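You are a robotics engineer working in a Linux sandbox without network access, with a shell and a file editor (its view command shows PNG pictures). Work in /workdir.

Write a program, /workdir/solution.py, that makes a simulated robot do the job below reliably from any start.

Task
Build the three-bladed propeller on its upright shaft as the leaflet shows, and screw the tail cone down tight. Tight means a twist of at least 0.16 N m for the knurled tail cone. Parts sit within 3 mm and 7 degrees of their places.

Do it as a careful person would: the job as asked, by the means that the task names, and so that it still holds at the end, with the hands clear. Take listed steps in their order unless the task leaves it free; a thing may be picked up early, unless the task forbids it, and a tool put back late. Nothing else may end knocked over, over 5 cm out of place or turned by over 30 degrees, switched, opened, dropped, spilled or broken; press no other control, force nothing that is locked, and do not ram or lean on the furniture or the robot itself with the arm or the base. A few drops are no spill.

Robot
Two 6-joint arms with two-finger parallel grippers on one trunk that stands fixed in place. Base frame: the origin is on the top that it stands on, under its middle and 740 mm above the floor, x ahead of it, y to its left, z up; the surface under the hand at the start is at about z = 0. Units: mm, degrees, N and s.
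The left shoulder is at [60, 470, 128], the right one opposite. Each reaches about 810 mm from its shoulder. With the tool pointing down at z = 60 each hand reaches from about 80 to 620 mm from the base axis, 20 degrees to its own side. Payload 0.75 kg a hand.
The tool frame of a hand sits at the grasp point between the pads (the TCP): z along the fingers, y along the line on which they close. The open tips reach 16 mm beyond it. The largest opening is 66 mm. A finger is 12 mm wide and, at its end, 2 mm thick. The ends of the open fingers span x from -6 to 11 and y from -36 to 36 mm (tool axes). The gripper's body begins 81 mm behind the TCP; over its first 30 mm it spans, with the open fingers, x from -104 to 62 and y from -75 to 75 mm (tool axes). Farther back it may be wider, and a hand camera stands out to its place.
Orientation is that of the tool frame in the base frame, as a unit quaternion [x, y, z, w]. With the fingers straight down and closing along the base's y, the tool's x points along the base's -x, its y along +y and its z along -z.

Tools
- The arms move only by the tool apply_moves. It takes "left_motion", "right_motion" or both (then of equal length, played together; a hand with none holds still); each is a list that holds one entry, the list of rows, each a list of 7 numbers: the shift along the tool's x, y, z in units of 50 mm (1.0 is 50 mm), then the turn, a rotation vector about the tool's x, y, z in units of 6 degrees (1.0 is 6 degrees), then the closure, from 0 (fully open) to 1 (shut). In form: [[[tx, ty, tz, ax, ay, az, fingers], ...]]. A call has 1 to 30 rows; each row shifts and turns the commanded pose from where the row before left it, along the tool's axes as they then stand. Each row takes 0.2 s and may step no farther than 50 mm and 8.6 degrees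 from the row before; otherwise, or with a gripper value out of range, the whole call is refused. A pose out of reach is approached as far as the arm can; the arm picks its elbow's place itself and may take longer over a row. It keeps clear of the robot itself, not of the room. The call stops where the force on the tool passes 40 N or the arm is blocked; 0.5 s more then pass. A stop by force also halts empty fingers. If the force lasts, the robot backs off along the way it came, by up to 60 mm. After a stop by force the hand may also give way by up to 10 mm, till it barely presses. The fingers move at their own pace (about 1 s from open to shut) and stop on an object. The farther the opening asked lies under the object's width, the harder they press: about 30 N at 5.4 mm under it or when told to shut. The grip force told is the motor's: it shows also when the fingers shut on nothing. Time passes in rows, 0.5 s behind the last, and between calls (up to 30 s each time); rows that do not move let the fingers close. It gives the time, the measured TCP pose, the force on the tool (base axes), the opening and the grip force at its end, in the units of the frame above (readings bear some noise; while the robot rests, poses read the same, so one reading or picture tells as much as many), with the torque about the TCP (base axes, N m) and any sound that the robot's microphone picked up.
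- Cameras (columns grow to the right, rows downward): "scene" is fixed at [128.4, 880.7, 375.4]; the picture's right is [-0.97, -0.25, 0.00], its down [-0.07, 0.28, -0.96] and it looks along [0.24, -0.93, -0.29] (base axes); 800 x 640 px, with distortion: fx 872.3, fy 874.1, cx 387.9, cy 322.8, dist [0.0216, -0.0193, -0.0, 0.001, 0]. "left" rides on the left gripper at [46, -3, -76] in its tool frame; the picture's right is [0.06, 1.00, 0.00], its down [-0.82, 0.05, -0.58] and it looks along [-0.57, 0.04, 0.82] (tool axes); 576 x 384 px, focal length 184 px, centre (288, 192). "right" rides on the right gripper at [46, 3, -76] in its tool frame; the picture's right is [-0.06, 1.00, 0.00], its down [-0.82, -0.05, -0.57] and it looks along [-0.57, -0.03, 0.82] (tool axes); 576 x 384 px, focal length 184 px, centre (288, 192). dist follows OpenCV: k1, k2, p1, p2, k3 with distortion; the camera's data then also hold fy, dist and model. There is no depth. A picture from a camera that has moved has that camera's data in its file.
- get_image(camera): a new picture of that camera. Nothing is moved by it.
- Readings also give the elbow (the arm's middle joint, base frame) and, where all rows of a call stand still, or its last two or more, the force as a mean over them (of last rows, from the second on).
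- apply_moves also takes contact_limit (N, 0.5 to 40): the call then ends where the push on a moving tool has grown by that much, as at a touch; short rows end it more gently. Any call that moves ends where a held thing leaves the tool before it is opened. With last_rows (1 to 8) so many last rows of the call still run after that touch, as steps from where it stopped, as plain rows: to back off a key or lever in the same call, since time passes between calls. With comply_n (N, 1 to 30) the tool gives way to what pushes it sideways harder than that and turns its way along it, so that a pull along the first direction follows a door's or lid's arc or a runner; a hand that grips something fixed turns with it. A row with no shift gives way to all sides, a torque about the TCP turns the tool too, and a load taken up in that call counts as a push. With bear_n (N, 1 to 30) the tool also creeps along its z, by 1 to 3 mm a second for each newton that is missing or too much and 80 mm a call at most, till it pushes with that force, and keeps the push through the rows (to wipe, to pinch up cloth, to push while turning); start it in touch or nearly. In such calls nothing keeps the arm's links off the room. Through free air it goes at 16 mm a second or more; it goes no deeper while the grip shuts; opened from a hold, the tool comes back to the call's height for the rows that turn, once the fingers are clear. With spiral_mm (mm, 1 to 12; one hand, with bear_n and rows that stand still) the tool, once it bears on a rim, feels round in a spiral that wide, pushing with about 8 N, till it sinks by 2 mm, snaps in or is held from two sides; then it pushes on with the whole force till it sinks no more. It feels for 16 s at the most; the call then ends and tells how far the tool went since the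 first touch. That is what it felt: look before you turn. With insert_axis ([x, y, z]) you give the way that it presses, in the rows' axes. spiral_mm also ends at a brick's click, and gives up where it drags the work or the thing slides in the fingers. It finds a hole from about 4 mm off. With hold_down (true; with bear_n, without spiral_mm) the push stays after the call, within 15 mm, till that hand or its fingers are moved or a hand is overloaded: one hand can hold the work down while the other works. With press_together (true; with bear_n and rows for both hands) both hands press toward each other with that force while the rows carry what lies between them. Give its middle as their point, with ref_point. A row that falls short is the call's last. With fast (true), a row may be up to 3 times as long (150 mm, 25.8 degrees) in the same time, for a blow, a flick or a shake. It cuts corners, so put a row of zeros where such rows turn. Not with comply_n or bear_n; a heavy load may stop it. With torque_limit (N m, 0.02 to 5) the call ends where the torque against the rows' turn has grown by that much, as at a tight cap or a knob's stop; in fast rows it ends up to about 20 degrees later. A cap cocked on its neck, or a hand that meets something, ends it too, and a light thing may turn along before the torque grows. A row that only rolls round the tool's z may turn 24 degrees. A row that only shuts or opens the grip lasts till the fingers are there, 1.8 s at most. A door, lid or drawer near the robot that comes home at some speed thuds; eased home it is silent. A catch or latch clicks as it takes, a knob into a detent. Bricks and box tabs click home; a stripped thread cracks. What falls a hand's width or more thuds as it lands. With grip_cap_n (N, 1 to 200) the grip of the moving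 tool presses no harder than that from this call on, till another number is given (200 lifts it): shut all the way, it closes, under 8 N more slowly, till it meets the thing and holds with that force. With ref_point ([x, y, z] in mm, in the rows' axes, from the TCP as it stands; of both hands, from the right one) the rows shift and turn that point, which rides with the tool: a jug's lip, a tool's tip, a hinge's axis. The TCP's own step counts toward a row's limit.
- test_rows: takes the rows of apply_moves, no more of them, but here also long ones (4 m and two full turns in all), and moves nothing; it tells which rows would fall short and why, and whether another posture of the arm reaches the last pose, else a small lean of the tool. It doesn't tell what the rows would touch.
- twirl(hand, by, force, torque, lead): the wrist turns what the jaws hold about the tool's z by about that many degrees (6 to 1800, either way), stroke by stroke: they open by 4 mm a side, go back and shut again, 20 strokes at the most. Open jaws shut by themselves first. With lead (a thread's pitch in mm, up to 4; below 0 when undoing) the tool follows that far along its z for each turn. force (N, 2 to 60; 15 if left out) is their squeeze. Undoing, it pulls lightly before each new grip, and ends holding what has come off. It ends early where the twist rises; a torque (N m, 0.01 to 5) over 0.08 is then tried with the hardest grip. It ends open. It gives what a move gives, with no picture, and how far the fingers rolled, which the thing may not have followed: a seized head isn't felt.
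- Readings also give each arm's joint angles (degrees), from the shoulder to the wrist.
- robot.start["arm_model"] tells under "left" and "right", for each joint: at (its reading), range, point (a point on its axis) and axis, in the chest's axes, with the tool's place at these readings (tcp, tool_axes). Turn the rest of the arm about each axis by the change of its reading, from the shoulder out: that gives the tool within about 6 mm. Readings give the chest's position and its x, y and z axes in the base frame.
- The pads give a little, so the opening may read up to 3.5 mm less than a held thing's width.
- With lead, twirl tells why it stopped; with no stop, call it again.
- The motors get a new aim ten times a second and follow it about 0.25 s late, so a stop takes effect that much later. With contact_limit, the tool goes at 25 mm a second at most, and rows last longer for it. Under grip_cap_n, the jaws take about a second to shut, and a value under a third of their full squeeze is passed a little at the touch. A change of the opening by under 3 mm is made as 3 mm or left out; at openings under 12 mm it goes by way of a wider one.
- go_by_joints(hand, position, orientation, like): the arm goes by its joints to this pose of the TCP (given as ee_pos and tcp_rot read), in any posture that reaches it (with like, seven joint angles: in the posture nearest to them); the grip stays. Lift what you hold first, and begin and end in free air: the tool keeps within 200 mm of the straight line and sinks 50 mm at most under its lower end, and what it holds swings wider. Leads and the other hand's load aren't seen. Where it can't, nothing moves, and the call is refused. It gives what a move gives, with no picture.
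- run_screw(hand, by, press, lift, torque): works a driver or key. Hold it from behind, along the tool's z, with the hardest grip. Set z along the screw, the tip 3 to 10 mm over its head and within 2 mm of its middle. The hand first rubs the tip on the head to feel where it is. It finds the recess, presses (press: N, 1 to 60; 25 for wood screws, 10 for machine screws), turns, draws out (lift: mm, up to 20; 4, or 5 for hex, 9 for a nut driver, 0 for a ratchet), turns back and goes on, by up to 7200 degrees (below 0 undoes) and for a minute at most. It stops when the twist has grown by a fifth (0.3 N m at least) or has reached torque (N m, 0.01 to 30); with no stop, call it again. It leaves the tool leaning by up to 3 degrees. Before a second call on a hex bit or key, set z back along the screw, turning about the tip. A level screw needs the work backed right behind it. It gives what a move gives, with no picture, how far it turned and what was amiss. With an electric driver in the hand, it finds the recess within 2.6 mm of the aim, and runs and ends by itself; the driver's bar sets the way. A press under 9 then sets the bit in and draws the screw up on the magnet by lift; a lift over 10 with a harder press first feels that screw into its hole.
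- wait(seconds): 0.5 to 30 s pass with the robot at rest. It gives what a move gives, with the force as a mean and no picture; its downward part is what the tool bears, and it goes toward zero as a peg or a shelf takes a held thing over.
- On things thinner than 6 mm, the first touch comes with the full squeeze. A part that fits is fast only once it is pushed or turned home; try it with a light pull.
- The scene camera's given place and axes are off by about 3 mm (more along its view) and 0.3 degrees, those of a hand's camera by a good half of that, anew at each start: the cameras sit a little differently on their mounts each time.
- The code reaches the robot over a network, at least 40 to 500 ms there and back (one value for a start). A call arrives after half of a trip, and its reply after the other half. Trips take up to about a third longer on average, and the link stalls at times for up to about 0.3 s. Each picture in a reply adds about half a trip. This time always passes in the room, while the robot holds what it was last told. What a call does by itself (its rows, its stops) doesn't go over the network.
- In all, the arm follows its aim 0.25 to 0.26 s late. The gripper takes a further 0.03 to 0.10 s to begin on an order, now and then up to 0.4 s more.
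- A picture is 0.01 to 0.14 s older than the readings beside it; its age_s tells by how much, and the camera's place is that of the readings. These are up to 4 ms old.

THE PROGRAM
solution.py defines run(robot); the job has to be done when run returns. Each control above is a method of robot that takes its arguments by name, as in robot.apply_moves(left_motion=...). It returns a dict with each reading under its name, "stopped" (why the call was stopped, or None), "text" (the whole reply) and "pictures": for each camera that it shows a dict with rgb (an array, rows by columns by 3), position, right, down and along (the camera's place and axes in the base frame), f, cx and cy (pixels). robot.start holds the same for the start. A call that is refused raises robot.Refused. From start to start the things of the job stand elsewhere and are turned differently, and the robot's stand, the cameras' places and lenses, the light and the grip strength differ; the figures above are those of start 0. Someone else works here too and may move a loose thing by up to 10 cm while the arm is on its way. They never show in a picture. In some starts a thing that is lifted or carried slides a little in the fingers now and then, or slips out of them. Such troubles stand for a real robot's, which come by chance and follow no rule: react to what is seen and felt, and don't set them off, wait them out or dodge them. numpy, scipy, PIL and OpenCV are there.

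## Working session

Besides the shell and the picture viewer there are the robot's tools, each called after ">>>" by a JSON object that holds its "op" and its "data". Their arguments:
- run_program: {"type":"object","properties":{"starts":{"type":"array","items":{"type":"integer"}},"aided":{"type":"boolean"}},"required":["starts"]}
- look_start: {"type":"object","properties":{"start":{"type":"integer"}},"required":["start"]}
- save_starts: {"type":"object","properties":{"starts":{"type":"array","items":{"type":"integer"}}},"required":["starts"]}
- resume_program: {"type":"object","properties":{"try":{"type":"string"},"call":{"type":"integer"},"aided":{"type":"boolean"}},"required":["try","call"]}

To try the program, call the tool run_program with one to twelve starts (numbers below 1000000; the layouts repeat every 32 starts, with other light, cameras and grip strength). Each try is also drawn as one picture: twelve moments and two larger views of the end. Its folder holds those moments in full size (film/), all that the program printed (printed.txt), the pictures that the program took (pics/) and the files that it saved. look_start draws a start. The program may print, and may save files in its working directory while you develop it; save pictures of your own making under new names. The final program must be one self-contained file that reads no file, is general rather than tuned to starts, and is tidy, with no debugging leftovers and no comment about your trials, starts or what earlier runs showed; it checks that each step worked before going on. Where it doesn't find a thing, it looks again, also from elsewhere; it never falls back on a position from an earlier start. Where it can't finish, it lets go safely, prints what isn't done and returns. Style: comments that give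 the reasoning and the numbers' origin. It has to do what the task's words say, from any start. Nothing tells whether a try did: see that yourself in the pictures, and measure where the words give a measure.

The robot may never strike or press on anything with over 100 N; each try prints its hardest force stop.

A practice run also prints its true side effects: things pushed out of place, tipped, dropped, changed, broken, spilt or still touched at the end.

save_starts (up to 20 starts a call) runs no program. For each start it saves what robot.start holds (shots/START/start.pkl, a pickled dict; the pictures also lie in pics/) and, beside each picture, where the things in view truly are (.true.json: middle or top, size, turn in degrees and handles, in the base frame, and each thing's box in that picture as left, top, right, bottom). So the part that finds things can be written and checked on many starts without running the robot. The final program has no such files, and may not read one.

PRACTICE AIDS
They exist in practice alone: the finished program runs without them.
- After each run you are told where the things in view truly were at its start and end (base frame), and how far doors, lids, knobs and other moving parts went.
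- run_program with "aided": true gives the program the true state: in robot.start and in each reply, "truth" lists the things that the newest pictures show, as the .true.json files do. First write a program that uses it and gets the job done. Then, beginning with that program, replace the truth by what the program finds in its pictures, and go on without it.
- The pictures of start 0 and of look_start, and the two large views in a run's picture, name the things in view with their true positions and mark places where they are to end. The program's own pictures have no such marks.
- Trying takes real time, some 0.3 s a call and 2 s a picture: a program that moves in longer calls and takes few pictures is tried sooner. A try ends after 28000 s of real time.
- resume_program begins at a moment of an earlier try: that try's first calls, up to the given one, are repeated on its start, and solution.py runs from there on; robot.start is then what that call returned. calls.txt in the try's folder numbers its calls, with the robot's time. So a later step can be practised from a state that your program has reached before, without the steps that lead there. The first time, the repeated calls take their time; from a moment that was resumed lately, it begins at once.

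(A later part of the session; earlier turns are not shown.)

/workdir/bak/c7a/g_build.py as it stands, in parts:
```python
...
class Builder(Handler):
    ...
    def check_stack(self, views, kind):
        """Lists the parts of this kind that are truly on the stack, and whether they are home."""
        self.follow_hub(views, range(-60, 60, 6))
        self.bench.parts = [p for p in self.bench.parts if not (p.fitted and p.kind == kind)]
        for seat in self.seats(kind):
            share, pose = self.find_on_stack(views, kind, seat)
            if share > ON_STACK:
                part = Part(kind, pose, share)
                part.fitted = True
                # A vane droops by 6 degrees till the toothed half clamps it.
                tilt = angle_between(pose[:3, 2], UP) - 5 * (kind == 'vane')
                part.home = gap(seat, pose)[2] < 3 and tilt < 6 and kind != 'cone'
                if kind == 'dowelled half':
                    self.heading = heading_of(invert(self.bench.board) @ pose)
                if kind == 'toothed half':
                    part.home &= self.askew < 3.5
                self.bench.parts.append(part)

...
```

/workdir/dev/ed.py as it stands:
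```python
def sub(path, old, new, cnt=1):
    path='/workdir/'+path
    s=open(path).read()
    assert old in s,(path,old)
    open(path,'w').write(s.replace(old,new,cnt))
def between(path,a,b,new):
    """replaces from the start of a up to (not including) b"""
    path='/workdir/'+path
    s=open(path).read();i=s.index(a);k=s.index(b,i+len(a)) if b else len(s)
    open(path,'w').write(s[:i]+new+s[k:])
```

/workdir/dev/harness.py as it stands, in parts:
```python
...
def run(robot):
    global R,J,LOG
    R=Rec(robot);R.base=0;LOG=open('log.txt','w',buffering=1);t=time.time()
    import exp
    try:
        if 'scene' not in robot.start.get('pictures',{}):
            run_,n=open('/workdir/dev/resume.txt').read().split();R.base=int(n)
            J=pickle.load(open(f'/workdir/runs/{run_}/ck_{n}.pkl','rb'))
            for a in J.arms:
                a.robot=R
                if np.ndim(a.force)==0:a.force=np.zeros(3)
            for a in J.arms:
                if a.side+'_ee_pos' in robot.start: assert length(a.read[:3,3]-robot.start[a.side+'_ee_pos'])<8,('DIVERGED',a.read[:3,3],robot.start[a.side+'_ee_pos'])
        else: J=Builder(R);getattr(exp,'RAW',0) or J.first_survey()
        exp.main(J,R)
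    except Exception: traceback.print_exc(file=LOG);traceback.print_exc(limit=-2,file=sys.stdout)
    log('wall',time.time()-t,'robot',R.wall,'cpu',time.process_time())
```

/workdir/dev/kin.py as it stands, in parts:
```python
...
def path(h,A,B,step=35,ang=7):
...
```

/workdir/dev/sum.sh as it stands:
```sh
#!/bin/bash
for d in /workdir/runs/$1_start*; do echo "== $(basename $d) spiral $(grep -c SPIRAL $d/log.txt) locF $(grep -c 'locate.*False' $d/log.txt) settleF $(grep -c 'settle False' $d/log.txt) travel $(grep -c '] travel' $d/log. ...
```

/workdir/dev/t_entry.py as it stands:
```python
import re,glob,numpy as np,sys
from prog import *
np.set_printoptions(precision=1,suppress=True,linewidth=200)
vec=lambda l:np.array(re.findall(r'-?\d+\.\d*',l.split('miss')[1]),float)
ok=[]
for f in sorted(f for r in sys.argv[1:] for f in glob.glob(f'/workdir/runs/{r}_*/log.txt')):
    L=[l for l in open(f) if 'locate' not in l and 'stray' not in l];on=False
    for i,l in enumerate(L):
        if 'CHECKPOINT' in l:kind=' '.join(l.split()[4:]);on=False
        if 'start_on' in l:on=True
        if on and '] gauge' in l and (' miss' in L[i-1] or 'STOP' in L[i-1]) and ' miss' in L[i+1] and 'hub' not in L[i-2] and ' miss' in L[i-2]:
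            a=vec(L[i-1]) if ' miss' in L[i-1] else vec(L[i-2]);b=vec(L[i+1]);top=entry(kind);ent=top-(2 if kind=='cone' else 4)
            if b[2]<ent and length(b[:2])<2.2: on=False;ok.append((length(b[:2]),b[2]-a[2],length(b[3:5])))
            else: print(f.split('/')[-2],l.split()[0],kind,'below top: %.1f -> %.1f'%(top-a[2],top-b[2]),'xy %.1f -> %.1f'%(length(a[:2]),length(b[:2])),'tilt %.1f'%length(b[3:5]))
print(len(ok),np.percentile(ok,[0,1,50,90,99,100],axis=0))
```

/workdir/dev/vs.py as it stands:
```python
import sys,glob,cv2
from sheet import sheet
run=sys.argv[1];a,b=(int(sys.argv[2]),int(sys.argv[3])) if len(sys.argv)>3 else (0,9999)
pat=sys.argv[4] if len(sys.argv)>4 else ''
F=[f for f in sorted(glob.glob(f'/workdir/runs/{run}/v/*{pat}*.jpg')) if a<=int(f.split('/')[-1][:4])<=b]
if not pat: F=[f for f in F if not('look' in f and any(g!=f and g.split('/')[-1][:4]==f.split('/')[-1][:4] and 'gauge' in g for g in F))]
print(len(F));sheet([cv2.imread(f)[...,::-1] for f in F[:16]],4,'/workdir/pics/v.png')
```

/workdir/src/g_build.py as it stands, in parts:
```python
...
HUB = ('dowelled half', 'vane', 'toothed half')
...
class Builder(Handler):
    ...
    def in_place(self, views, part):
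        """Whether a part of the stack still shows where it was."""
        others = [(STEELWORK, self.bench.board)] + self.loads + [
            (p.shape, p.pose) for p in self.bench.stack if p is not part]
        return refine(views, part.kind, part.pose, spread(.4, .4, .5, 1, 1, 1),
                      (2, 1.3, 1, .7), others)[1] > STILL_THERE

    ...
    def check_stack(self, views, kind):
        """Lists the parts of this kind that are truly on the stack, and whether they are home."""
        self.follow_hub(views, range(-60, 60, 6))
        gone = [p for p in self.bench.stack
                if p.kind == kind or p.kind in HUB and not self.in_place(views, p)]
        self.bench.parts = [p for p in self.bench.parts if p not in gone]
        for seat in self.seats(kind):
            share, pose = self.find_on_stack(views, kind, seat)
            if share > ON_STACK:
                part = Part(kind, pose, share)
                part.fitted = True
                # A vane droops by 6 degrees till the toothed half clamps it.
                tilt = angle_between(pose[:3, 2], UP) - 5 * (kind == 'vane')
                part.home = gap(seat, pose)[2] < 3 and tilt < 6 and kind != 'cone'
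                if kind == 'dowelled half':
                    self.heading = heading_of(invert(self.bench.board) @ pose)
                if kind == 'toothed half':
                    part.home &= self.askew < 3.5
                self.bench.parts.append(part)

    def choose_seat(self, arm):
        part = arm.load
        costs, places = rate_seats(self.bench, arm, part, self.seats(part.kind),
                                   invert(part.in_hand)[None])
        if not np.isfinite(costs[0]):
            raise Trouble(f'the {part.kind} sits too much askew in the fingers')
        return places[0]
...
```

>>> {"op": "run_program", "data": {"starts": [64,65,66,67,68,69,70,71,72,73,74,76]}}

```text
start 64: the program ran to its end; ended at 1000 s after 635 calls; force stops 0; side effects: none; picture: runs/031_start64/film.png
truly, at the start (base frame, mm): flanged stern bearing middle [229.0, 179.0, 26.0], turned 163.0 degrees; red thrust washer middle [270.0, 280.0, 22.0], turned -90.0 degrees; dowelled hub half middle [429.0, 113.0, 23.0], turned 1.0 degrees; propeller vane middle [163.0, -8.0, 6.0], turned -92.0 degrees; propeller vane middle [345.0, -100.0, 18.0], turned -172.0 degrees; propeller vane middle [463.0, -74.0, 17.0], turned 67.0 degrees; toothed hub half middle [360.0, 290.0, 22.0], turned -90.0 degrees; knurled tail cone middle [460.0, 302.0, 26.0], turned 39.0 degrees; blue shaft block middle [320.0, 75.0, 64.0], turned -90.0 degrees; propeller board middle [345.0, 75.0, 18.0], turned -90.0 degrees; propeller leaflet middle [620.0, 134.0, 133.0], turned -92.0 degrees; yellow duster middle [328.0, 556.0, 13.0], its own corners [[216.0, 480.0, 1.0], [433.0, 486.0, 1.0], [429.0, 641.0, 1.0], [228.0, 640.0, 1.0]], 40% lying open
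truly, at the end (base frame, mm): flanged stern bearing middle [320.0, 77.0, 52.0], turned 162.0 degrees; dowelled hub half middle [320.0, 77.0, 81.0], turned 31.0 degrees; propeller vane middle [321.0, 30.0, 85.0], turned -89.0 degrees; propeller vane middle [279.0, 99.0, 85.0], turned 151.0 degrees; propeller vane middle [361.0, 100.0, 85.0], turned 31.0 degrees; toothed hub half middle [320.0, 76.0, 92.0], turned -89.0 degrees; knurled tail cone middle [320.0, 77.0, 122.0], turned 40.0 degrees; yellow duster middle [328.0, 556.0, 13.0], its own corners [[216.0, 480.0, 1.0], [433.0, 486.0, 1.0], [429.0, 641.0, 1.0], [228.0, 640.0, 1.0]], 40% lying open; propeller leaflet middle [620.0, 134.0, 133.0], turned -92.0 degrees; blue shaft block middle [320.0, 77.0, 64.0], turned -90.0 degrees; propeller board middle [345.0, 76.0, 18.0], turned -90.0 degrees
Starting over on a part: stopped in row 6 (left hand): the held thing left the tool
BUILT

start 65: the program ran to its end; ended at 1178 s after 720 calls; force stops 0; side effects: none; picture: runs/031_start65/film.png
truly, at the start (base frame, mm): flanged stern bearing middle [183.0, 269.0, 14.0], turned 92.0 degrees; red thrust washer middle [270.0, 230.0, 22.0], turned -90.0 degrees; dowelled hub half middle [396.0, 205.0, 23.0], turned 49.0 degrees; propeller vane middle [206.0, -154.0, 10.0], turned 76.0 degrees; propeller vane middle [343.0, -147.0, 30.0], turned -90.0 degrees; propeller vane middle [448.0, -151.0, 18.0], turned -90.0 degrees; toothed hub half middle [433.0, 110.0, 22.0], turned -109.0 degrees; knurled tail cone middle [458.0, -52.0, 26.0], turned 83.0 degrees; blue shaft block middle [320.0, 25.0, 64.0], turned -90.0 degrees; propeller board middle [345.0, 25.0, 18.0], turned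 -90.0 degrees; propeller leaflet middle [612.0, -19.0, 133.0], turned -90.0 degrees; yellow duster middle [328.0, 506.0, 13.0], its own corners [[216.0, 430.0, 1.0], [433.0, 436.0, 1.0], [429.0, 591.0, 1.0], [228.0, 590.0, 1.0]], 40% lying open
truly, at the end (base frame, mm): dowelled hub half middle [322.0, 22.0, 81.0], turned 32.0 degrees; propeller vane middle [362.0, 47.0, 84.0], turned 32.0 degrees; propeller vane middle [322.0, -25.0, 84.0], turned -90.0 degrees; propeller vane middle [281.0, 44.0, 84.0], turned 152.0 degrees; toothed hub half middle [322.0, 22.0, 92.0], turned -88.0 degrees; knurled tail cone middle [460.0, -54.0, 26.0], turned 83.0 degrees; yellow duster middle [328.0, 506.0, 13.0], its own corners [[216.0, 430.0, 1.0], [433.0, 436.0, 1.0], [429.0, 591.0, 1.0], [228.0, 590.0, 1.0]], 40% lying open; propeller leaflet middle [612.0, -19.0, 133.0], turned -90.0 degrees; blue shaft block middle [322.0, 22.0, 64.0], turned -90.0 degrees; propeller board middle [346.0, 23.0, 18.0], turned -90.0 degrees
Starting over on a part: a part has come off the stack
GIVEN UP too many tries for the dowelled half ['dowelled half', 'cone']

start 66: the program ran to its end; ended at 1260 s after 605 calls; force stops 0; side effects: none; picture: runs/031_start66/film.png
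truly, at the start (base frame, mm): flanged stern bearing middle [162.0, 211.0, 19.0], turned 43.0 degrees; red thrust washer middle [220.0, 130.0, 22.0], turned -90.0 degrees; dowelled hub half middle [315.0, 126.0, 23.0], turned 71.0 degrees; propeller vane middle [161.0, -304.0, 11.0], turned -71.0 degrees; propeller vane middle [212.0, 64.0, 18.0], turned 176.0 degrees; propeller vane middle [407.0, -185.0, 17.0], turned -6.0 degrees; toothed hub half middle [405.0, 39.0, 22.0], turned -65.0 degrees; knurled tail cone middle [448.0, -154.0, 14.0], turned -25.0 degrees; blue shaft block middle [270.0, -75.0, 64.0], turned -90.0 degrees; propeller board middle [295.0, -75.0, 18.0], turned -90.0 degrees; propeller leaflet middle [573.0, -55.0, 133.0], turned -92.0 degrees; yellow duster middle [278.0, 406.0, 13.0], its own corners [[166.0, 330.0, 1.0], [383.0, 336.0, 1.0], [379.0, 491.0, 1.0], [178.0, 490.0, 1.0]], 40% lying open
truly, at the end (base frame, mm): flanged stern bearing middle [271.0, -74.0, 52.0], turned 173.0 degrees; red thrust washer middle [270.0, -74.0, 68.0], turned 32.0 degrees; dowelled hub half middle [270.0, -74.0, 81.0], turned 151.0 degrees; propeller vane middle [271.0, -121.0, 85.0], turned -90.0 degrees; propeller vane middle [230.0, -51.0, 85.0], turned 150.0 degrees; propeller vane middle [311.0, -50.0, 85.0], turned 30.0 degrees; toothed hub half middle [270.0, -74.0, 92.0], turned -89.0 degrees; knurled tail cone middle [270.0, -74.0, 122.0], turned 23.0 degrees; yellow duster middle [278.0, 406.0, 13.0], its own corners [[166.0, 330.0, 1.0], [383.0, 336.0, 1.0], [379.0, 491.0, 1.0], [178.0, 490.0, 1.0]], 40% lying open; propeller leaflet middle [573.0, -55.0, 133.0], turned -92.0 degrees; propeller board middle [295.0, -74.0, 18.0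], turned -90.0 degrees; blue shaft block middle [270.0, -74.0, 64.0], turned -90.0 degrees
BUILT

start 67: the program ran to its end; ended at 1323 s after 759 calls; force stops 0; side effects: none; picture: runs/031_start67/film.png
truly, at the start (base frame, mm): flanged stern bearing middle [326.0, -78.0, 26.0], turned -89.0 degrees; red thrust washer middle [270.0, 230.0, 22.0], turned -90.0 degrees; dowelled hub half middle [360.0, 155.0, 29.0], turned -90.0 degrees; propeller vane middle [207.0, -173.0, 13.0], turned 167.0 degrees; propeller vane middle [308.0, -195.0, 18.0], turned 115.0 degrees; propeller vane middle [473.0, -35.0, 13.0], turned 29.0 degrees; toothed hub half middle [432.0, 214.0, 22.0], turned 178.0 degrees; knurled tail cone middle [434.0, 87.0, 26.0], turned -134.0 degrees; blue shaft block middle [320.0, 25.0, 64.0], turned -90.0 degrees; propeller board middle [345.0, 25.0, 18.0], turned -90.0 degrees; propeller leaflet middle [629.0, 37.0, 133.0], turned -91.0 degrees; yellow duster middle [329.0, 506.0, 13.0], its own corners [[216.0, 430.0, 1.0], [433.0, 436.0, 1.0], [429.0, 591.0, 1.0], [228.0, 590.0, 1.0]], 40% lying open
truly, at the end (base frame, mm): flanged stern bearing middle [321.0, 24.0, 52.0], turned -82.0 degrees; dowelled hub half middle [321.0, 23.0, 81.0], turned -89.0 degrees; propeller vane middle [280.0, 46.0, 85.0], turned 151.0 degrees; propeller vane middle [361.0, 47.0, 85.0], turned 30.0 degrees; propeller vane middle [322.0, -24.0, 85.0], turned -89.0 degrees; toothed hub half middle [321.0, 23.0, 92.0], turned 150.0 degrees; knurled tail cone middle [321.0, 23.0, 122.0], turned -178.0 degrees; yellow duster middle [329.0, 506.0, 13.0], its own corners [[216.0, 430.0, 1.0], [433.0, 436.0, 1.0], [429.0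, 591.0, 1.0], [228.0, 590.0, 1.0]], 40% lying open; propeller leaflet middle [629.0, 37.0, 133.0], turned -91.0 degrees; red tape gun middle [344.0, 779.0, 29.0], turned 10.0 degrees; blue shaft block middle [321.0, 23.0, 64.0], turned -90.0 degrees; propeller board middle [346.0, 24.0, 18.0], turned -90.0 degrees
Starting over on a part: stopped in row 5 (left hand): the held thing left the tool
BUILT

start 68: the program ran to its end; ended at 1418 s after 864 calls; force stops 0; side effects: none; picture: runs/031_start68/film.png
truly, at the start (base frame, mm): flanged stern bearing middle [258.0, 209.0, 20.0], turned -8.0 degrees; red thrust washer middle [220.0, 130.0, 22.0], turned -90.0 degrees; dowelled hub half middle [435.0, -79.0, 18.0], turned -107.0 degrees; propeller vane middle [131.0, -184.0, 6.0], turned -25.0 degrees; propeller vane middle [151.0, 111.0, 13.0], turned 173.0 degrees; propeller vane middle [373.0, -247.0, 30.0], turned -90.0 degrees; toothed hub half middle [392.0, 91.0, 22.0], turned 12.0 degrees; knurled tail cone middle [369.0, -161.0, 26.0], turned 125.0 degrees; blue shaft block middle [270.0, -75.0, 64.0], turned -90.0 degrees; propeller board middle [295.0, -75.0, 18.0], turned -90.0 degrees; yellow duster middle [279.0, 406.0, 13.0], its own corners [[166.0, 330.0, 1.0], [383.0, 336.0, 1.0], [379.0, 491.0, 1.0], [178.0, 490.0, 1.0]], 40% lying open; propeller leaflet middle [578.0, -105.0, 133.0], turned -90.0 degrees
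truly, at the end (base frame, mm): flanged stern bearing middle [270.0, -76.0, 52.0], turned -141.0 degrees; dowelled hub half middle [270.0, -76.0, 81.0], turned -90.0 degrees; propeller vane middle [270.0, -123.0, 85.0], turned -90.0 degrees; propeller vane middle [229.0, -52.0, 85.0], turned 149.0 degrees; propeller vane middle [311.0, -53.0, 85.0], turned 29.0 degrees; toothed hub half middle [270.0, -76.0, 92.0], turned -91.0 degrees; knurled tail cone middle [270.0, -76.0, 122.0], turned 163.0 degrees; yellow duster middle [279.0, 406.0, 13.0], its own corners [[166.0, 330.0, 1.0], [383.0, 336.0, 1.0], [379.0, 491.0, 1.0], [178.0, 490.0, 1.0]], 40% lying open; propeller leaflet middle [578.0, -105.0, 133.0], turned -90.0 degrees; red tape gun middle [294.0, 679.0, 29.0], turned 10.0 degrees; blue shaft block middle [270.0, -76.0, 64.0], turned -90.0 degrees; propeller board middle [295.0, -75.0, 18.0], turned -90.0 degrees
Starting over on a part: stopped in row 6 (right hand): the held thing left the tool
Starting over on a part: stopped in row 5 (right hand): the held thing left the tool
Starting over on a part: the cone is not where it was
Starting over on a part: stopped in row 8 (right hand): the held thing left the tool
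BUILT

start 69: the program ran to its end; ended at 1094 s after 618 calls; force stops 0; side effects: none; picture: runs/031_start69/film.png
truly, at the start (base frame, mm): flanged stern bearing middle [363.0, 224.0, 26.0], turned 176.0 degrees; red thrust washer middle [270.0, 180.0, 22.0], turned -90.0 degrees; dowelled hub half middle [360.0, 105.0, 29.0], turned -90.0 degrees; propeller vane middle [241.0, -275.0, 15.0], turned -2.0 degrees; propeller vane middle [219.0, 58.0, 17.0], turned -86.0 degrees; propeller vane middle [394.0, -222.0, 18.0], turned 81.0 degrees; toothed hub half middle [462.0, -15.0, 22.0], turned -19.0 degrees; knurled tail cone middle [491.0, -93.0, 14.0], turned -86.0 degrees; blue shaft block middle [320.0, -25.0, 64.0], turned -90.0 degrees; propeller board middle [345.0, -25.0, 18.0], turned -90.0 degrees; propeller leaflet middle [630.0, -33.0, 133.0], turned -90.0 degrees; yellow duster middle [329.0, 456.0, 13.0], its own corners [[216.0, 380.0, 1.0], [433.0, 386.0, 1.0], [429.0, 541.0, 1.0], [228.0, 540.0, 1.0]], 40% lying open
truly, at the end (base frame, mm): flanged stern bearing middle [321.0, -24.0, 52.0], turned 161.0 degrees; dowelled hub half middle [320.0, -24.0, 81.0], turned -90.0 degrees; propeller vane middle [361.0, 0.0, 85.0], turned 31.0 degrees; propeller vane middle [320.0, -71.0, 85.0], turned -91.0 degrees; propeller vane middle [280.0, -1.0, 85.0], turned 150.0 degrees; toothed hub half middle [321.0, -24.0, 92.0], turned 30.0 degrees; knurled tail cone middle [321.0, -24.0, 122.0], turned 7.0 degrees; propeller leaflet middle [630.0, -33.0, 133.0], turned -90.0 degrees; blue shaft block middle [321.0, -24.0, 64.0], turned -90.0 degrees; propeller board middle [345.0, -24.0, 18.0], turned -90.0 degrees
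Starting over on a part: stopped in row 7 (right hand): the held thing left the tool
BUILT

start 70: the program ran to its end; ended at 1731 s after 867 calls; force stops 0; side effects: none; picture: runs/031_start70/film.png
truly, at the start (base frame, mm): flanged stern bearing middle [297.0, 342.0, 26.0], turned 5.0 degrees; red thrust washer middle [270.0, 280.0, 22.0], turned -90.0 degrees; dowelled hub half middle [464.0, 301.0, 23.0], turned -101.0 degrees; propeller vane middle [195.0, -86.0, 9.0], turned 64.0 degrees; propeller vane middle [336.0, -152.0, 18.0], turned -106.0 degrees; propeller vane middle [452.0, -118.0, 18.0], turned 72.0 degrees; toothed hub half middle [484.0, 30.0, 18.0], turned -2.0 degrees; knurled tail cone middle [418.0, 156.0, 26.0], turned -79.0 degrees; blue shaft block middle [320.0, 75.0, 64.0], turned -90.0 degrees; propeller board middle [345.0, 75.0, 18.0], turned -90.0 degrees; propeller leaflet middle [628.0, 94.0, 133.0], turned -91.0 degrees; yellow duster middle [328.0, 556.0, 13.0], its own corners [[216.0, 480.0, 1.0], [433.0, 486.0, 1.0], [429.0, 641.0, 1.0], [228.0, 640.0, 1.0]], 40% lying open
truly, at the end (base frame, mm): flanged stern bearing middle [322.0, 77.0, 52.0], turned -22.0 degrees; dowelled hub half middle [321.0, 77.0, 81.0], turned -89.0 degrees; propeller vane middle [281.0, 101.0, 85.0], turned 150.0 degrees; propeller vane middle [362.0, 101.0, 85.0], turned 30.0 degrees; propeller vane middle [322.0, 30.0, 85.0], turned -90.0 degrees; toothed hub half middle [322.0, 77.0, 92.0], turned 30.0 degrees; knurled tail cone middle [322.0, 77.0, 122.0], turned 43.0 degrees; yellow duster middle [328.0, 556.0, 13.0], its own corners [[216.0, 480.0, 1.0], [433.0, 486.0, 1.0], [429.0, 641.0, 1.0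], [228.0, 640.0, 1.0]], 40% lying open; propeller leaflet middle [628.0, 94.0, 133.0], turned -91.0 degrees; blue shaft block middle [322.0, 77.0, 64.0], turned -90.0 degrees; propeller board middle [346.0, 77.0, 18.0], turned -90.0 degrees
Starting over on a part: the fingers do not get round the toothed half
Starting over on a part: stopped in row 7 (left hand): the held thing left the tool
Starting over on a part: stopped in row 11 (left hand): the held thing left the tool
Starting over on a part: stopped in row 15 (left hand): the held thing left the tool
BUILT

start 71: the program ran to its end; ended at 1058 s after 513 calls; force stops 0; side effects: none; picture: runs/031_start71/film.png
truly, at the start (base frame, mm): flanged stern bearing middle [349.0, 305.0, 26.0], turned -47.0 degrees; red thrust washer middle [270.0, 280.0, 22.0], turned -90.0 degrees; dowelled hub half middle [420.0, 119.0, 23.0], turned -2.0 degrees; propeller vane middle [204.0, -167.0, 13.0], turned -140.0 degrees; propeller vane middle [345.0, -118.0, 18.0], turned 75.0 degrees; propeller vane middle [347.0, -30.0, 18.0], turned -176.0 degrees; toothed hub half middle [485.0, 46.0, 18.0], turned -72.0 degrees; knurled tail cone middle [427.0, 255.0, 26.0], turned -65.0 degrees; blue shaft block middle [320.0, 75.0, 64.0], turned -90.0 degrees; propeller board middle [345.0, 75.0, 18.0], turned -90.0 degrees; propeller leaflet middle [630.0, 63.0, 133.0], turned -90.0 degrees; yellow duster middle [329.0, 556.0, 13.0], its own corners [[216.0, 480.0, 1.0], [433.0, 486.0, 1.0], [429.0, 641.0, 1.0], [228.0, 640.0, 1.0]], 40% lying open
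truly, at the end (base frame, mm): flanged stern bearing middle [321.0, 74.0, 52.0], turned -67.0 degrees; dowelled hub half middle [321.0, 74.0, 81.0], turned 32.0 degrees; propeller vane middle [361.0, 99.0, 85.0], turned 31.0 degrees; propeller vane middle [323.0, 27.0, 85.0], turned -87.0 degrees; propeller vane middle [279.0, 96.0, 85.0], turned 152.0 degrees; toothed hub half middle [321.0, 74.0, 92.0], turned -88.0 degrees; knurled tail cone middle [320.0, 74.0, 122.0], turned -72.0 degrees; yellow duster middle [329.0, 556.0, 13.0], its own corners [[216.0, 480.0, 1.0], [433.0, 486.0, 1.0], [429.0, 641.0, 1.0], [228.0, 640.0, 1.0]], 40% lying open; blue shaft block middle [320.0, 74.0, 64.0], turned -90.0 degrees; propeller board middle [345.0, 75.0, 18.0], turned -90.0 degrees; propeller leaflet middle [630.0, 63.0, 133.0], turned -90.0 degrees
Starting over on a part: the bearing is not where it was
BUILT

start 72: the program ran to its end; ended at 1326 s after 791 calls; force stops 0; side effects: none; picture: runs/031_start72/film.png
truly, at the start (base frame, mm): flanged stern bearing middle [234.0, 284.0, 14.0], turned -1.0 degrees; red thrust washer middle [270.0, 180.0, 22.0], turned -90.0 degrees; dowelled hub half middle [366.0, 110.0, 29.0], turned -41.0 degrees; propeller vane middle [197.0, 52.0, 10.0], turned 62.0 degrees; propeller vane middle [343.0, -197.0, 30.0], turned -90.0 degrees; propeller vane middle [465.0, 152.0, 15.0], turned 20.0 degrees; toothed hub half middle [360.0, 190.0, 22.0], turned -90.0 degrees; knurled tail cone middle [492.0, 31.0, 14.0], turned 112.0 degrees; blue shaft block middle [320.0, -25.0, 64.0], turned -90.0 degrees; propeller board middle [345.0, -25.0, 18.0], turned -90.0 degrees; yellow duster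 middle [329.0, 456.0, 13.0], its own corners [[216.0, 380.0, 1.0], [433.0, 386.0, 1.0], [429.0, 541.0, 1.0], [228.0, 540.0, 1.0]], 40% lying open; propeller leaflet middle [625.0, -25.0, 133.0], turned -90.0 degrees
truly, at the end (base frame, mm): flanged stern bearing middle [320.0, -25.0, 52.0], turned -83.0 degrees; dowelled hub half middle [320.0, -25.0, 81.0], turned -89.0 degrees; propeller vane middle [361.0, -1.0, 85.0], turned 30.0 degrees; propeller vane middle [322.0, -72.0, 85.0], turned -88.0 degrees; propeller vane middle [279.0, -3.0, 85.0], turned 152.0 degrees; toothed hub half middle [321.0, -25.0, 92.0], turned 151.0 degrees; knurled tail cone middle [320.0, -25.0, 122.0], turned -111.0 degrees; yellow duster middle [329.0, 456.0, 13.0], its own corners [[216.0, 380.0, 1.0], [433.0, 386.0, 1.0], [429.0, 541.0, 1.0], [228.0, 540.0, 1.0]], 40% lying open; red tape gun middle [344.0, 729.0, 29.0], turned 10.0 degrees; propeller leaflet middle [625.0, -25.0, 133.0], turned -90.0 degrees; blue shaft block middle [320.0, -25.0, 64.0], turned -90.0 degrees; propeller board middle [345.0, -25.0, 18.0], turned -90.0 degrees
Starting over on a part: stopped in row 5 (left hand): the held thing left the tool
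BUILT

start 73: the program ran to its end; ended at 1294 s after 738 calls; force stops 0; side effects: none; picture: runs/031_start73/film.png
truly, at the start (base frame, mm): flanged stern bearing middle [254.0, 163.0, 26.0], turned 177.0 degrees; red thrust washer middle [270.0, 280.0, 22.0], turned -90.0 degrees; dowelled hub half middle [467.0, 262.0, 23.0], turned 161.0 degrees; propeller vane middle [181.0, -62.0, 6.0], turned 1.0 degrees; propeller vane middle [343.0, -97.0, 30.0], turned -90.0 degrees; propeller vane middle [425.0, 84.0, 18.0], turned 106.0 degrees; toothed hub half middle [360.0, 290.0, 22.0], turned -90.0 degrees; knurled tail cone middle [512.0, 185.0, 14.0], turned -9.0 degrees; yellow duster middle [329.0, 556.0, 13.0], its own corners [[216.0, 480.0, 1.0], [433.0, 486.0, 1.0], [429.0, 641.0, 1.0], [228.0, 640.0, 1.0]], 40% lying open; blue shaft block middle [320.0, 75.0, 64.0], turned -90.0 degrees; propeller board middle [345.0, 75.0, 18.0], turned -90.0 degrees; propeller leaflet middle [625.0, 75.0, 133.0], turned -90.0 degrees
truly, at the end (base frame, mm): flanged stern bearing middle [321.0, 74.0, 52.0], turned 178.0 degrees; red thrust washer middle [321.0, 74.0, 68.0], turned -93.0 degrees; dowelled hub half middle [321.0, 74.0, 81.0], turned 151.0 degrees; propeller vane middle [362.0, 97.0, 85.0], turned 30.0 degrees; propeller vane middle [321.0, 27.0, 85.0], turned -89.0 degrees; propeller vane middle [280.0, 98.0, 85.0], turned 150.0 degrees; toothed hub half middle [321.0, 74.0, 92.0], turned -90.0 degrees; knurled tail cone middle [321.0, 74.0, 122.0], turned -54.0 degrees; yellow duster middle [329.0, 556.0, 13.0], its own corners [[216.0, 480.0, 1.0], [433.0, 486.0, 1.0], [429.0, 641.0, 1.0], [228.0, 640.0,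 1.0]], 40% lying open; propeller leaflet middle [625.0, 75.0, 133.0], turned -90.0 degrees; blue shaft block middle [321.0, 74.0, 64.0], turned -90.0 degrees; propeller board middle [346.0, 74.0, 18.0], turned -90.0 degrees
Starting over on a part: the vane does not go on
BUILT

start 74: the program ran to its end; ended at 908 s after 586 calls; force stops 0; side effects: none; picture: runs/031_start74/film.png
truly, at the start (base frame, mm): flanged stern bearing middle [311.0, 337.0, 26.0], turned -41.0 degrees; red thrust washer middle [270.0, 280.0, 22.0], turned -90.0 degrees; dowelled hub half middle [481.0, 146.0, 19.0], turned 104.0 degrees; propeller vane middle [207.0, -92.0, 12.0], turned 60.0 degrees; propeller vane middle [321.0, -97.0, 21.0], turned 19.0 degrees; propeller vane middle [464.0, 37.0, 17.0], turned 52.0 degrees; toothed hub half middle [438.0, 305.0, 22.0], turned -45.0 degrees; knurled tail cone middle [346.0, 272.0, 26.0], turned 159.0 degrees; blue shaft block middle [320.0, 75.0, 64.0], turned -90.0 degrees; propeller board middle [345.0, 75.0, 18.0], turned -90.0 degrees; yellow duster middle [329.0, 556.0, 13.0], its own corners [[216.0, 480.0, 1.0], [433.0, 486.0, 1.0], [429.0, 641.0, 1.0], [228.0, 640.0, 1.0]], 40% lying open; propeller leaflet middle [626.0, 93.0, 133.0], turned -89.0 degrees
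truly, at the end (base frame, mm): flanged stern bearing middle [321.0, 74.0, 52.0], turned -78.0 degrees; red thrust washer middle [321.0, 74.0, 68.0], turned -110.0 degrees; dowelled hub half middle [321.0, 74.0, 81.0], turned -91.0 degrees; propeller vane middle [281.0, 98.0, 85.0], turned 149.0 degrees; propeller vane middle [320.0, 27.0, 85.0], turned -91.0 degrees; propeller vane middle [362.0, 97.0, 85.0], turned 29.0 degrees; toothed hub half middle [321.0, 74.0, 92.0], turned -90.0 degrees; knurled tail cone middle [321.0, 74.0, 122.0], turned -123.0 degrees; yellow duster middle [329.0, 556.0, 13.0], its own corners [[216.0, 480.0, 1.0], [433.0, 486.0, 1.0], [429.0, 641.0, 1.0], [228.0, 640.0, 1.0]], 40% lying open; propeller leaflet middle [626.0, 93.0, 133.0], turned -89.0 degrees; blue shaft block middle [321.0, 74.0, 64.0], turned -90.0 degrees; propeller board middle [346.0, 74.0, 18.0], turned -90.0 degrees
Starting over on a part: the toothed half is not where it was
BUILT

start 76: the program ran to its end; ended at 1303 s after 788 calls; force stops 0; side effects: none; picture: runs/031_start76/film.png
truly, at the start (base frame, mm): flanged stern bearing middle [396.0, 208.0, 26.0], turned -147.0 degrees; red thrust washer middle [270.0, 180.0, 22.0], turned -90.0 degrees; dowelled hub half middle [421.0, 42.0, 23.0], turned 76.0 degrees; propeller vane middle [216.0, -238.0, 14.0], turned -38.0 degrees; propeller vane middle [342.0, -204.0, 18.0], turned -52.0 degrees; propeller vane middle [486.0, -167.0, 10.0], turned -107.0 degrees; toothed hub half middle [478.0, -50.0, 20.0], turned -162.0 degrees; knurled tail cone middle [407.0, 151.0, 26.0], turned -166.0 degrees; blue shaft block middle [320.0, -25.0, 64.0], turned -90.0 degrees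; propeller board middle [345.0, -25.0, 18.0], turned -90.0 degrees; propeller leaflet middle [628.0, -29.0, 133.0], turned -90.0 degrees; yellow duster middle [329.0, 456.0, 13.0], its own corners [[216.0, 380.0, 1.0], [433.0, 386.0, 1.0], [429.0, 541.0, 1.0], [228.0, 540.0, 1.0]], 40% lying open
truly, at the end (base frame, mm): flanged stern bearing middle [320.0, -23.0, 52.0], turned -171.0 degrees; red thrust washer middle [321.0, -23.0, 68.0], turned -105.0 degrees; dowelled hub half middle [321.0, -23.0, 81.0], turned 30.0 degrees; propeller vane middle [321.0, -71.0, 85.0], turned -90.0 degrees; propeller vane middle [280.0, 0.0, 85.0], turned 151.0 degrees; propeller vane middle [361.0, 0.0, 85.0], turned 30.0 degrees; toothed hub half middle [321.0, -23.0, 92.0], turned 150.0 degrees; knurled tail cone middle [321.0, -24.0, 122.0], turned -136.0 degrees; yellow duster middle [329.0, 456.0, 13.0], its own corners [[216.0, 380.0, 1.0], [433.0, 386.0, 1.0], [429.0, 541.0, 1.0], [228.0, 540.0, 1.0]], 40% lying open; propeller leaflet middle [628.0, -29.0, 133.0], turned -90.0 degrees; blue shaft block middle [321.0, -24.0, 64.0], turned -90.0 degrees
Starting over on a part: stopped in row 9 (right hand): the held thing left the tool
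Starting over on a part: stopped in row 6 (right hand): the held thing left the tool
BUILT
```

```bash
cd /workdir && export OMP_NUM_THREADS=1; dev/sum.sh 031 | grep -v "STOP stopped in row .* the held\|snug" | cut -c1-130; grep -n "NOT IN PLACE" runs/031*/log.txt; grep -A22 "NOT IN PLACE" runs/031_start65/log.txt | cut -c1-150 | head -70; grep -h snug runs/031*/log.txt | awk '{printf $4" "}'
```

```text
== 031_start64 spiral 0 locF 0 settleF 1 travel 1 setdown 4 wall 1853 cpu 130
[437 665s] TROUBLE stopped in row 6 (left hand): the held thing left the tool
== 031_start65 spiral 2 locF 0 settleF 9 travel 1 setdown 0 wall 2428 cpu 130
[327 521s] STOP stopped in row 3 (right hand): it sank and bears again, or is held from two sides; the commanded pose is now the m
[339 542s] STOP stopped in row 3 (right hand): it sank and bears again, or is held from two sides; the commanded pose is now the m
[406 629s] TROUBLE a part has come off the stack
[414 629s] RETAKE dowelled half
[437 676s] RETAKE dowelled half
[462 720s] RETAKE dowelled half
[489 768s] RETAKE dowelled half
[509 805s] RETAKE dowelled half
[534 843s] RETAKE dowelled half
[556 883s] RETAKE dowelled half
[578 917s] RETAKE dowelled half
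[596 950s] RETAKE dowelled half
[620 986s] RETAKE dowelled half
[642 1027s] RETAKE dowelled half
[665 1062s] RETAKE dowelled half
[690 1105s] RETAKE dowelled half
[717 1152s] TROUBLE too many tries for the dowelled half
== 031_start66 spiral 0 locF 0 settleF 6 travel 0 setdown 2 wall 2182 cpu 114
== 031_start67 spiral 0 locF 0 settleF 18 travel 1 setdown 2 wall 2428 cpu 140
[135 227s] RETAKE washer
[174 300s] TROUBLE stopped in row 5 (left hand): the held thing left the tool
[371 624s] RETAKE vane
== 031_start68 spiral 0 locF 0 settleF 9 travel 0 setdown 3 wall 2438 cpu 162
[318 510s] TROUBLE stopped in row 6 (right hand): the held thing left the tool
[497 794s] TROUBLE stopped in row 5 (right hand): the held thing left the tool
[623 1003s] TROUBLE the cone is not where it was
[678 1103s] TROUBLE stopped in row 8 (right hand): the held thing left the tool
== 031_start69 spiral 0 locF 0 settleF 5 travel 0 setdown 2 wall 2043 cpu 117
[279 470s] TROUBLE stopped in row 7 (right hand): the held thing left the tool
== 031_start70 spiral 1 locF 1 settleF 13 travel 3 setdown 4 wall 2851 cpu 189
[248 484s] STOP stopped in row 3 (right hand): it sank and bears again, or is held from two sides; the commanded pose is now the m
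[394 773s] TROUBLE the fingers do not get round the toothed half
[508 995s] TROUBLE stopped in row 7 (left hand): the held thing left the tool
[622 1232s] TROUBLE stopped in row 11 (left hand): the held thing left the tool
[680 1345s] TROUBLE stopped in row 15 (left hand): the held thing left the tool
== 031_start71 spiral 0 locF 0 settleF 3 travel 0 setdown 1 wall 1914 cpu 115
[32 0s] TROUBLE the bearing is not where it was
== 031_start72 spiral 2 locF 1 settleF 15 travel 0 setdown 2 wall 2402 cpu 140
[370 606s] STOP stopped in row 3 (left hand): it sank and bears again, or is held from two sides; the commanded pose is now the me
[458 744s] STOP stopped in row 3 (left hand): it sank and bears again, or is held from two sides; the commanded pose is now the me
[492 793s] TROUBLE stopped in row 5 (left hand): the held thing left the tool
== 031_start73 spiral 3 locF 0 settleF 7 travel 1 setdown 2 wall 2443 cpu 131
[325 540s] STOP stopped in row 3 (left hand): it sank and bears again, or is held from two sides; the commanded pose is now the me
[377 635s] STOP stopped in row 3 (left hand): it sank and bears again, or is held from two sides; the commanded pose is now the me
[380 639s] TROUBLE the vane does not go on
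[382 642s] PUT ASIDE
== 031_start74 spiral 0 locF 0 settleF 7 travel 0 setdown 1 wall 1753 cpu 91
[322 459s] TROUBLE the toothed half is not where it was
== 031_start76 spiral 0 locF 0 settleF 14 travel 1 setdown 3 wall 2504 cpu 181
[171 285s] TROUBLE stopped in row 9 (right hand): the held thing left the tool
[221 377s] TROUBLE stopped in row 6 (right hand): the held thing left the tool
runs/031_start65/log.txt:262:[406 629s] NOT IN PLACE dowelled half
[406 629s] NOT IN PLACE dowelled half
[406 629s] on_stack toothed half 0.67 [ 0.2  0.3  0.9  0.3 -0.5 -0.3]
[406 629s] stack [('toot', True)]
[406 629s] TROUBLE a part has come off the stack
[406 629s] RECOVER dowelled half 0
[406 629s] CHECKPOINT 406 recover
[414 629s] hub -0.3 -> -90.1
[414 629s] on_stack dowelled half 0.50 [-0.4  0.  15.4  0.   2.4 -0.6]
[414 629s] stack [('dowe', False)]
[414 629s] CHECKPOINT 414 dowelled half
[414 629s] RETAKE dowelled half
[423 667s] grip left 0 -> 25.9 29.5
[423 667s] miss [-0.1 -0.5 15.5  0.   2.4  0. ]
[424 670s] miss [ 0.8 -1.  13.8 -1.4 -0.6 -0.2]
[426 676s] miss [ 0.8 -1.1 13.6 -1.5 -0.5  0. ]
[429 676s] gauge 0.37 [ 3.1  0.2 17. ] [0. 0. 0.]
[429 676s] miss [ 0.5 -0.2 14.2 -0.8 -0.8  1.3]
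[437 676s] hub 0.5 -> -90.2
[437 676s] on_stack dowelled half 0.53 [-0.  -0.4 15.1 -0.6  1.4  0.2]
[437 676s] stack [('dowe', False)]
[437 676s] CHECKPOINT 437 dowelled half
[437 676s] RETAKE dowelled half
[448 711s] grip left 0 -> 25.9 29.9
0.330 0.339 0.343 0.334 0.344 0.337 0.374 0.350 0.377 0.344 0.330 
```

```bash
cd /workdir && export OMP_NUM_THREADS=1; cat > /tmp/e5.py <<'EOF'
import sys;sys.path.insert(0,'/workdir/dev')
from ed import *
G='src/g_build.py'
sub(G,"""        gone = [p for p in self.bench.stack
                if p.kind == kind or p.kind in HUB and not self.in_place(views, p)]
        self.bench.parts = [p for p in self.bench.parts if p not in gone]
""","""        self.bench.parts = [p for p in self.bench.parts if not (p.fitted and p.kind == kind)]
""")
sub(G,"""                self.bench.parts.append(part)

""","""                self.bench.parts.append(part)
        hub = [p for p in self.bench.stack if p.kind in HUB]
        gone = [p for p in hub if not self.in_place(views, p)]
        if len(gone) < len(hub):  # a half that doesn't show is then only hidden
            gone = [p for p in gone if p.kind == 'vane']
        self.bench.parts = [p for p in self.bench.parts if p not in gone]

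""")
EOF
python /tmp/e5.py; cd dev; sed -i "s/ent=top-(2 if kind=='cone' else 4)/ent=top-(2 if kind=='cone' else 3)/; s/length(b\[:2\])<2.2/length(b[:2])<4.5/" t_entry.py; python t_entry.py 031; cd ..; awk -F'[][ ]' '$2>=296 && $2<=380' runs/031_start73/log.txt | cut -c1-110 | grep -v hub; python dev/vs.py 031_start73 296 380 gauge
```

```text
031_start64 [116 washer below top: 2.7 -> 2.9 xy 0.3 -> 1.6 tilt 0.9
031_start65 [314 vane below top: -3.4 -> -1.4 xy 1.3 -> 1.0 tilt 0.8
031_start67 [458 vane below top: 0.7 -> 0.3 xy 3.4 -> 3.2 tilt 1.9
031_start68 [444 toothed half below top: 1.8 -> 1.3 xy 1.0 -> 1.4 tilt 4.4
031_start70 [208 vane below top: 0.3 -> 0.2 xy 1.5 -> 2.5 tilt 3.8
031_start72 [346 vane below top: -1.0 -> -1.1 xy 1.9 -> 1.8 tilt 0.1
031_start72 [427 vane below top: -1.2 -> -1.2 xy 0.4 -> 2.2 tilt 0.4
031_start73 [303 vane below top: -1.4 -> -1.6 xy 2.8 -> 3.5 tilt 1.6
031_start76 [463 vane below top: -1.7 -> -1.6 xy 2.6 -> 2.7 tilt 3.5
95 [[ 0.1 -1.2  0.2]
 [ 0.1 -1.2  0.3]
 [ 0.9 -0.1  1.5]
 [ 1.6  0.4  2.4]
 [ 2.1  1.4  2.9]
 [ 2.3  1.6  3. ]]
[296 454s] gauge 0.68 [ 3.   0.3 13. ] [ 1.1  0.7 -0.4]
[296 454s] miss [ 1.  -0.3 19.3  0.8  0.1 -1.1]
[297 495s] miss [-0.  -0.7 17.1  1.   0.2 -0.9]
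[298 496s] miss [ 0.2 -0.7 13.8  1.3  0.4 -1. ]
[299 498s] miss [ 0.2 -1.  13.4  1.3  0.3 -1. ]
[300 499s] miss [ 0.3 -1.1 13.2  1.3  0.4 -1. ]
[301 500s] miss [ 0.5 -1.2 13.1  1.4  0.4 -0.9]
[302 502s] miss [ 1.4 -2.4 12.8  1.5  0.6 -0.9]
[303 502s] gauge 0.69 [ 2.9  0.3 13.1] [ 1.2  0.6 -0.3]
[303 502s] miss [ 2.5 -2.5 13.   1.5  0.4 -1. ]
[308 502s] gauge 0.71 [ 3.1 -0.  13.1] [ 0.5  0.2 -0. ]
[308 502s] miss [ 1.2  0.4 15.3  0.9  0.7 -0.8]
[314 502s] gauge 0.70 [ 3.   0.1 13. ] [ 1.2  0.5 -0. ]
[314 502s] miss [ 0.8  0.4 17.6  0.3  0.  -1.4]
[316 502s] gauge 0.67 [ 2.9  0.1 13.3] [ 0.9  0.6 -0.1]
[316 502s] miss [ 0.9  0.4 17.4  0.1  0.5 -0.2]
[318 502s] gauge 0.67 [ 2.9  0.2 13.3] [ 1.1  0.9 -0.1]
[318 502s] miss [ 0.7  0.2 17.6 -0.2  0.2 -0.9]
[319 525s] miss [-0.6 -0.1 17.9 -0.1  0.2 -1. ]
[320 526s] miss [-0.5 -0.6 18.1 -0.2  0.2 -1. ]
[321 528s] miss [-0.7 -0.4 14.7  0.   0.5 -0.9]
[322 529s] miss [-0.5 -0.3 12.9  0.1  0.6 -0.9]
[323 530s] miss [-0.3 -0.7 12.7  0.3  0.7 -1. ]
[324 532s] miss [-0.2 -1.  12.5  0.2  0.7 -0.9]
[324 532s] SPIRAL
[325 540s] STOP stopped in row 3 (left hand): it sank and bears again, or is held from two sides; the commande
[326 540s] gauge 0.71 [ 2.9  0.1 13.4] [ 0.8  0.7 -0.1]
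[326 540s] miss [-5.6  0.1  4.2  0.9  1.  -0.8]
[334 540s] gauge 0.72 [ 2.9  0.  13.3] [ 0.8  0.5 -0. ]
[334 540s] miss [ 1.2 -0.  18.   0.  -0.1 -3. ]
[337 540s] gauge 0.68 [ 2.7  0.4 13.7] [ 1.4  1.3 -0.3]
[337 540s] miss [ 0.5 -0.  17.2 -0.6 -0.3 -1.5]
[338 559s] miss [-0.5 -0.3 16.4 -0.6 -0.5 -1.4]
[339 561s] miss [-1.1  0.2 12.9 -0.3 -0.1 -1.4]
[340 562s] miss [-1.   0.1 12.6 -0.3 -0.1 -1.4]
[341 563s] miss [-0.8 -0.  12.3 -0.3  0.3 -1.3]
[342 565s] miss [-0.3 -0.9 11.9 -0.4  0.1 -1.3]
[343 566s] miss [-0.1 -1.  11.8 -0.4  0.1 -1.1]
[343 566s] SPIRAL
[345 566s] gauge 0.71 [ 2.7  0.  13.9] [0.5 0.7 0.1]
[345 566s] miss [-9.3 -2.1 12.5  1.1  1.9 -2. ]
[357 600s] settle False [-0.2 -0.9  1.2  0.1 -0.5 -0.1]
[358 600s] gauge 0.68 [ 2.7  0.1 13.7] [0.9 0.6 0.1]
[358 600s] miss [ 1.   0.8 15.9 -0.1  0.1 -0.9]
[363 600s] gauge 0.69 [ 2.7  0.2 13.8] [1.  0.8 0. ]
[363 600s] miss [ 1.3 -0.1 17.6 -0.4 -0.2  0.3]
[367 600s] gauge 0.67 [ 2.7  0.2 13.6] [1.2 0.8 0.1]
[367 600s] miss [ 0.7  0.5 18.1 -0.1 -0.4 -0.6]
[370 600s] gauge 0.69 [ 2.7  0.1 13.5] [1.1 0.7 0.2]
[370 600s] miss [ 1.1  0.5 18.5  0.1 -0.5 -3.5]
[371 620s] miss [-0.9 -1.  17.2 -0.2 -0.4 -3.5]
[372 622s] miss [-1.  -0.4 14.9  0.  -0.2 -3.5]
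[373 623s] miss [-1.4 -0.4 12.7  0.2  0.  -3.6]
[374 624s] miss [-1.3 -0.6 12.4  0.1  0.1 -3.6]
[375 626s] miss [-1.1 -0.9 12.1  0.1  0.1 -3.6]
[376 627s] miss [-0.9 -1.3 11.8  0.1  0.1 -3.6]
[376 627s] SPIRAL
[377 635s] STOP stopped in row 3 (left hand): it sank and bears again, or is held from two sides; the commande
[378 635s] gauge 0.71 [ 2.7  0.1 14. ] [0.6 0.8 0.1]
[378 635s] miss [-6.1 -0.7  3.2  0.7  0.7 -3.5]
[380 639s] TROUBLE the vane does not go on
[380 639s] RECOVER vane 0
[380 639s] CHECKPOINT 380 recover
15
```

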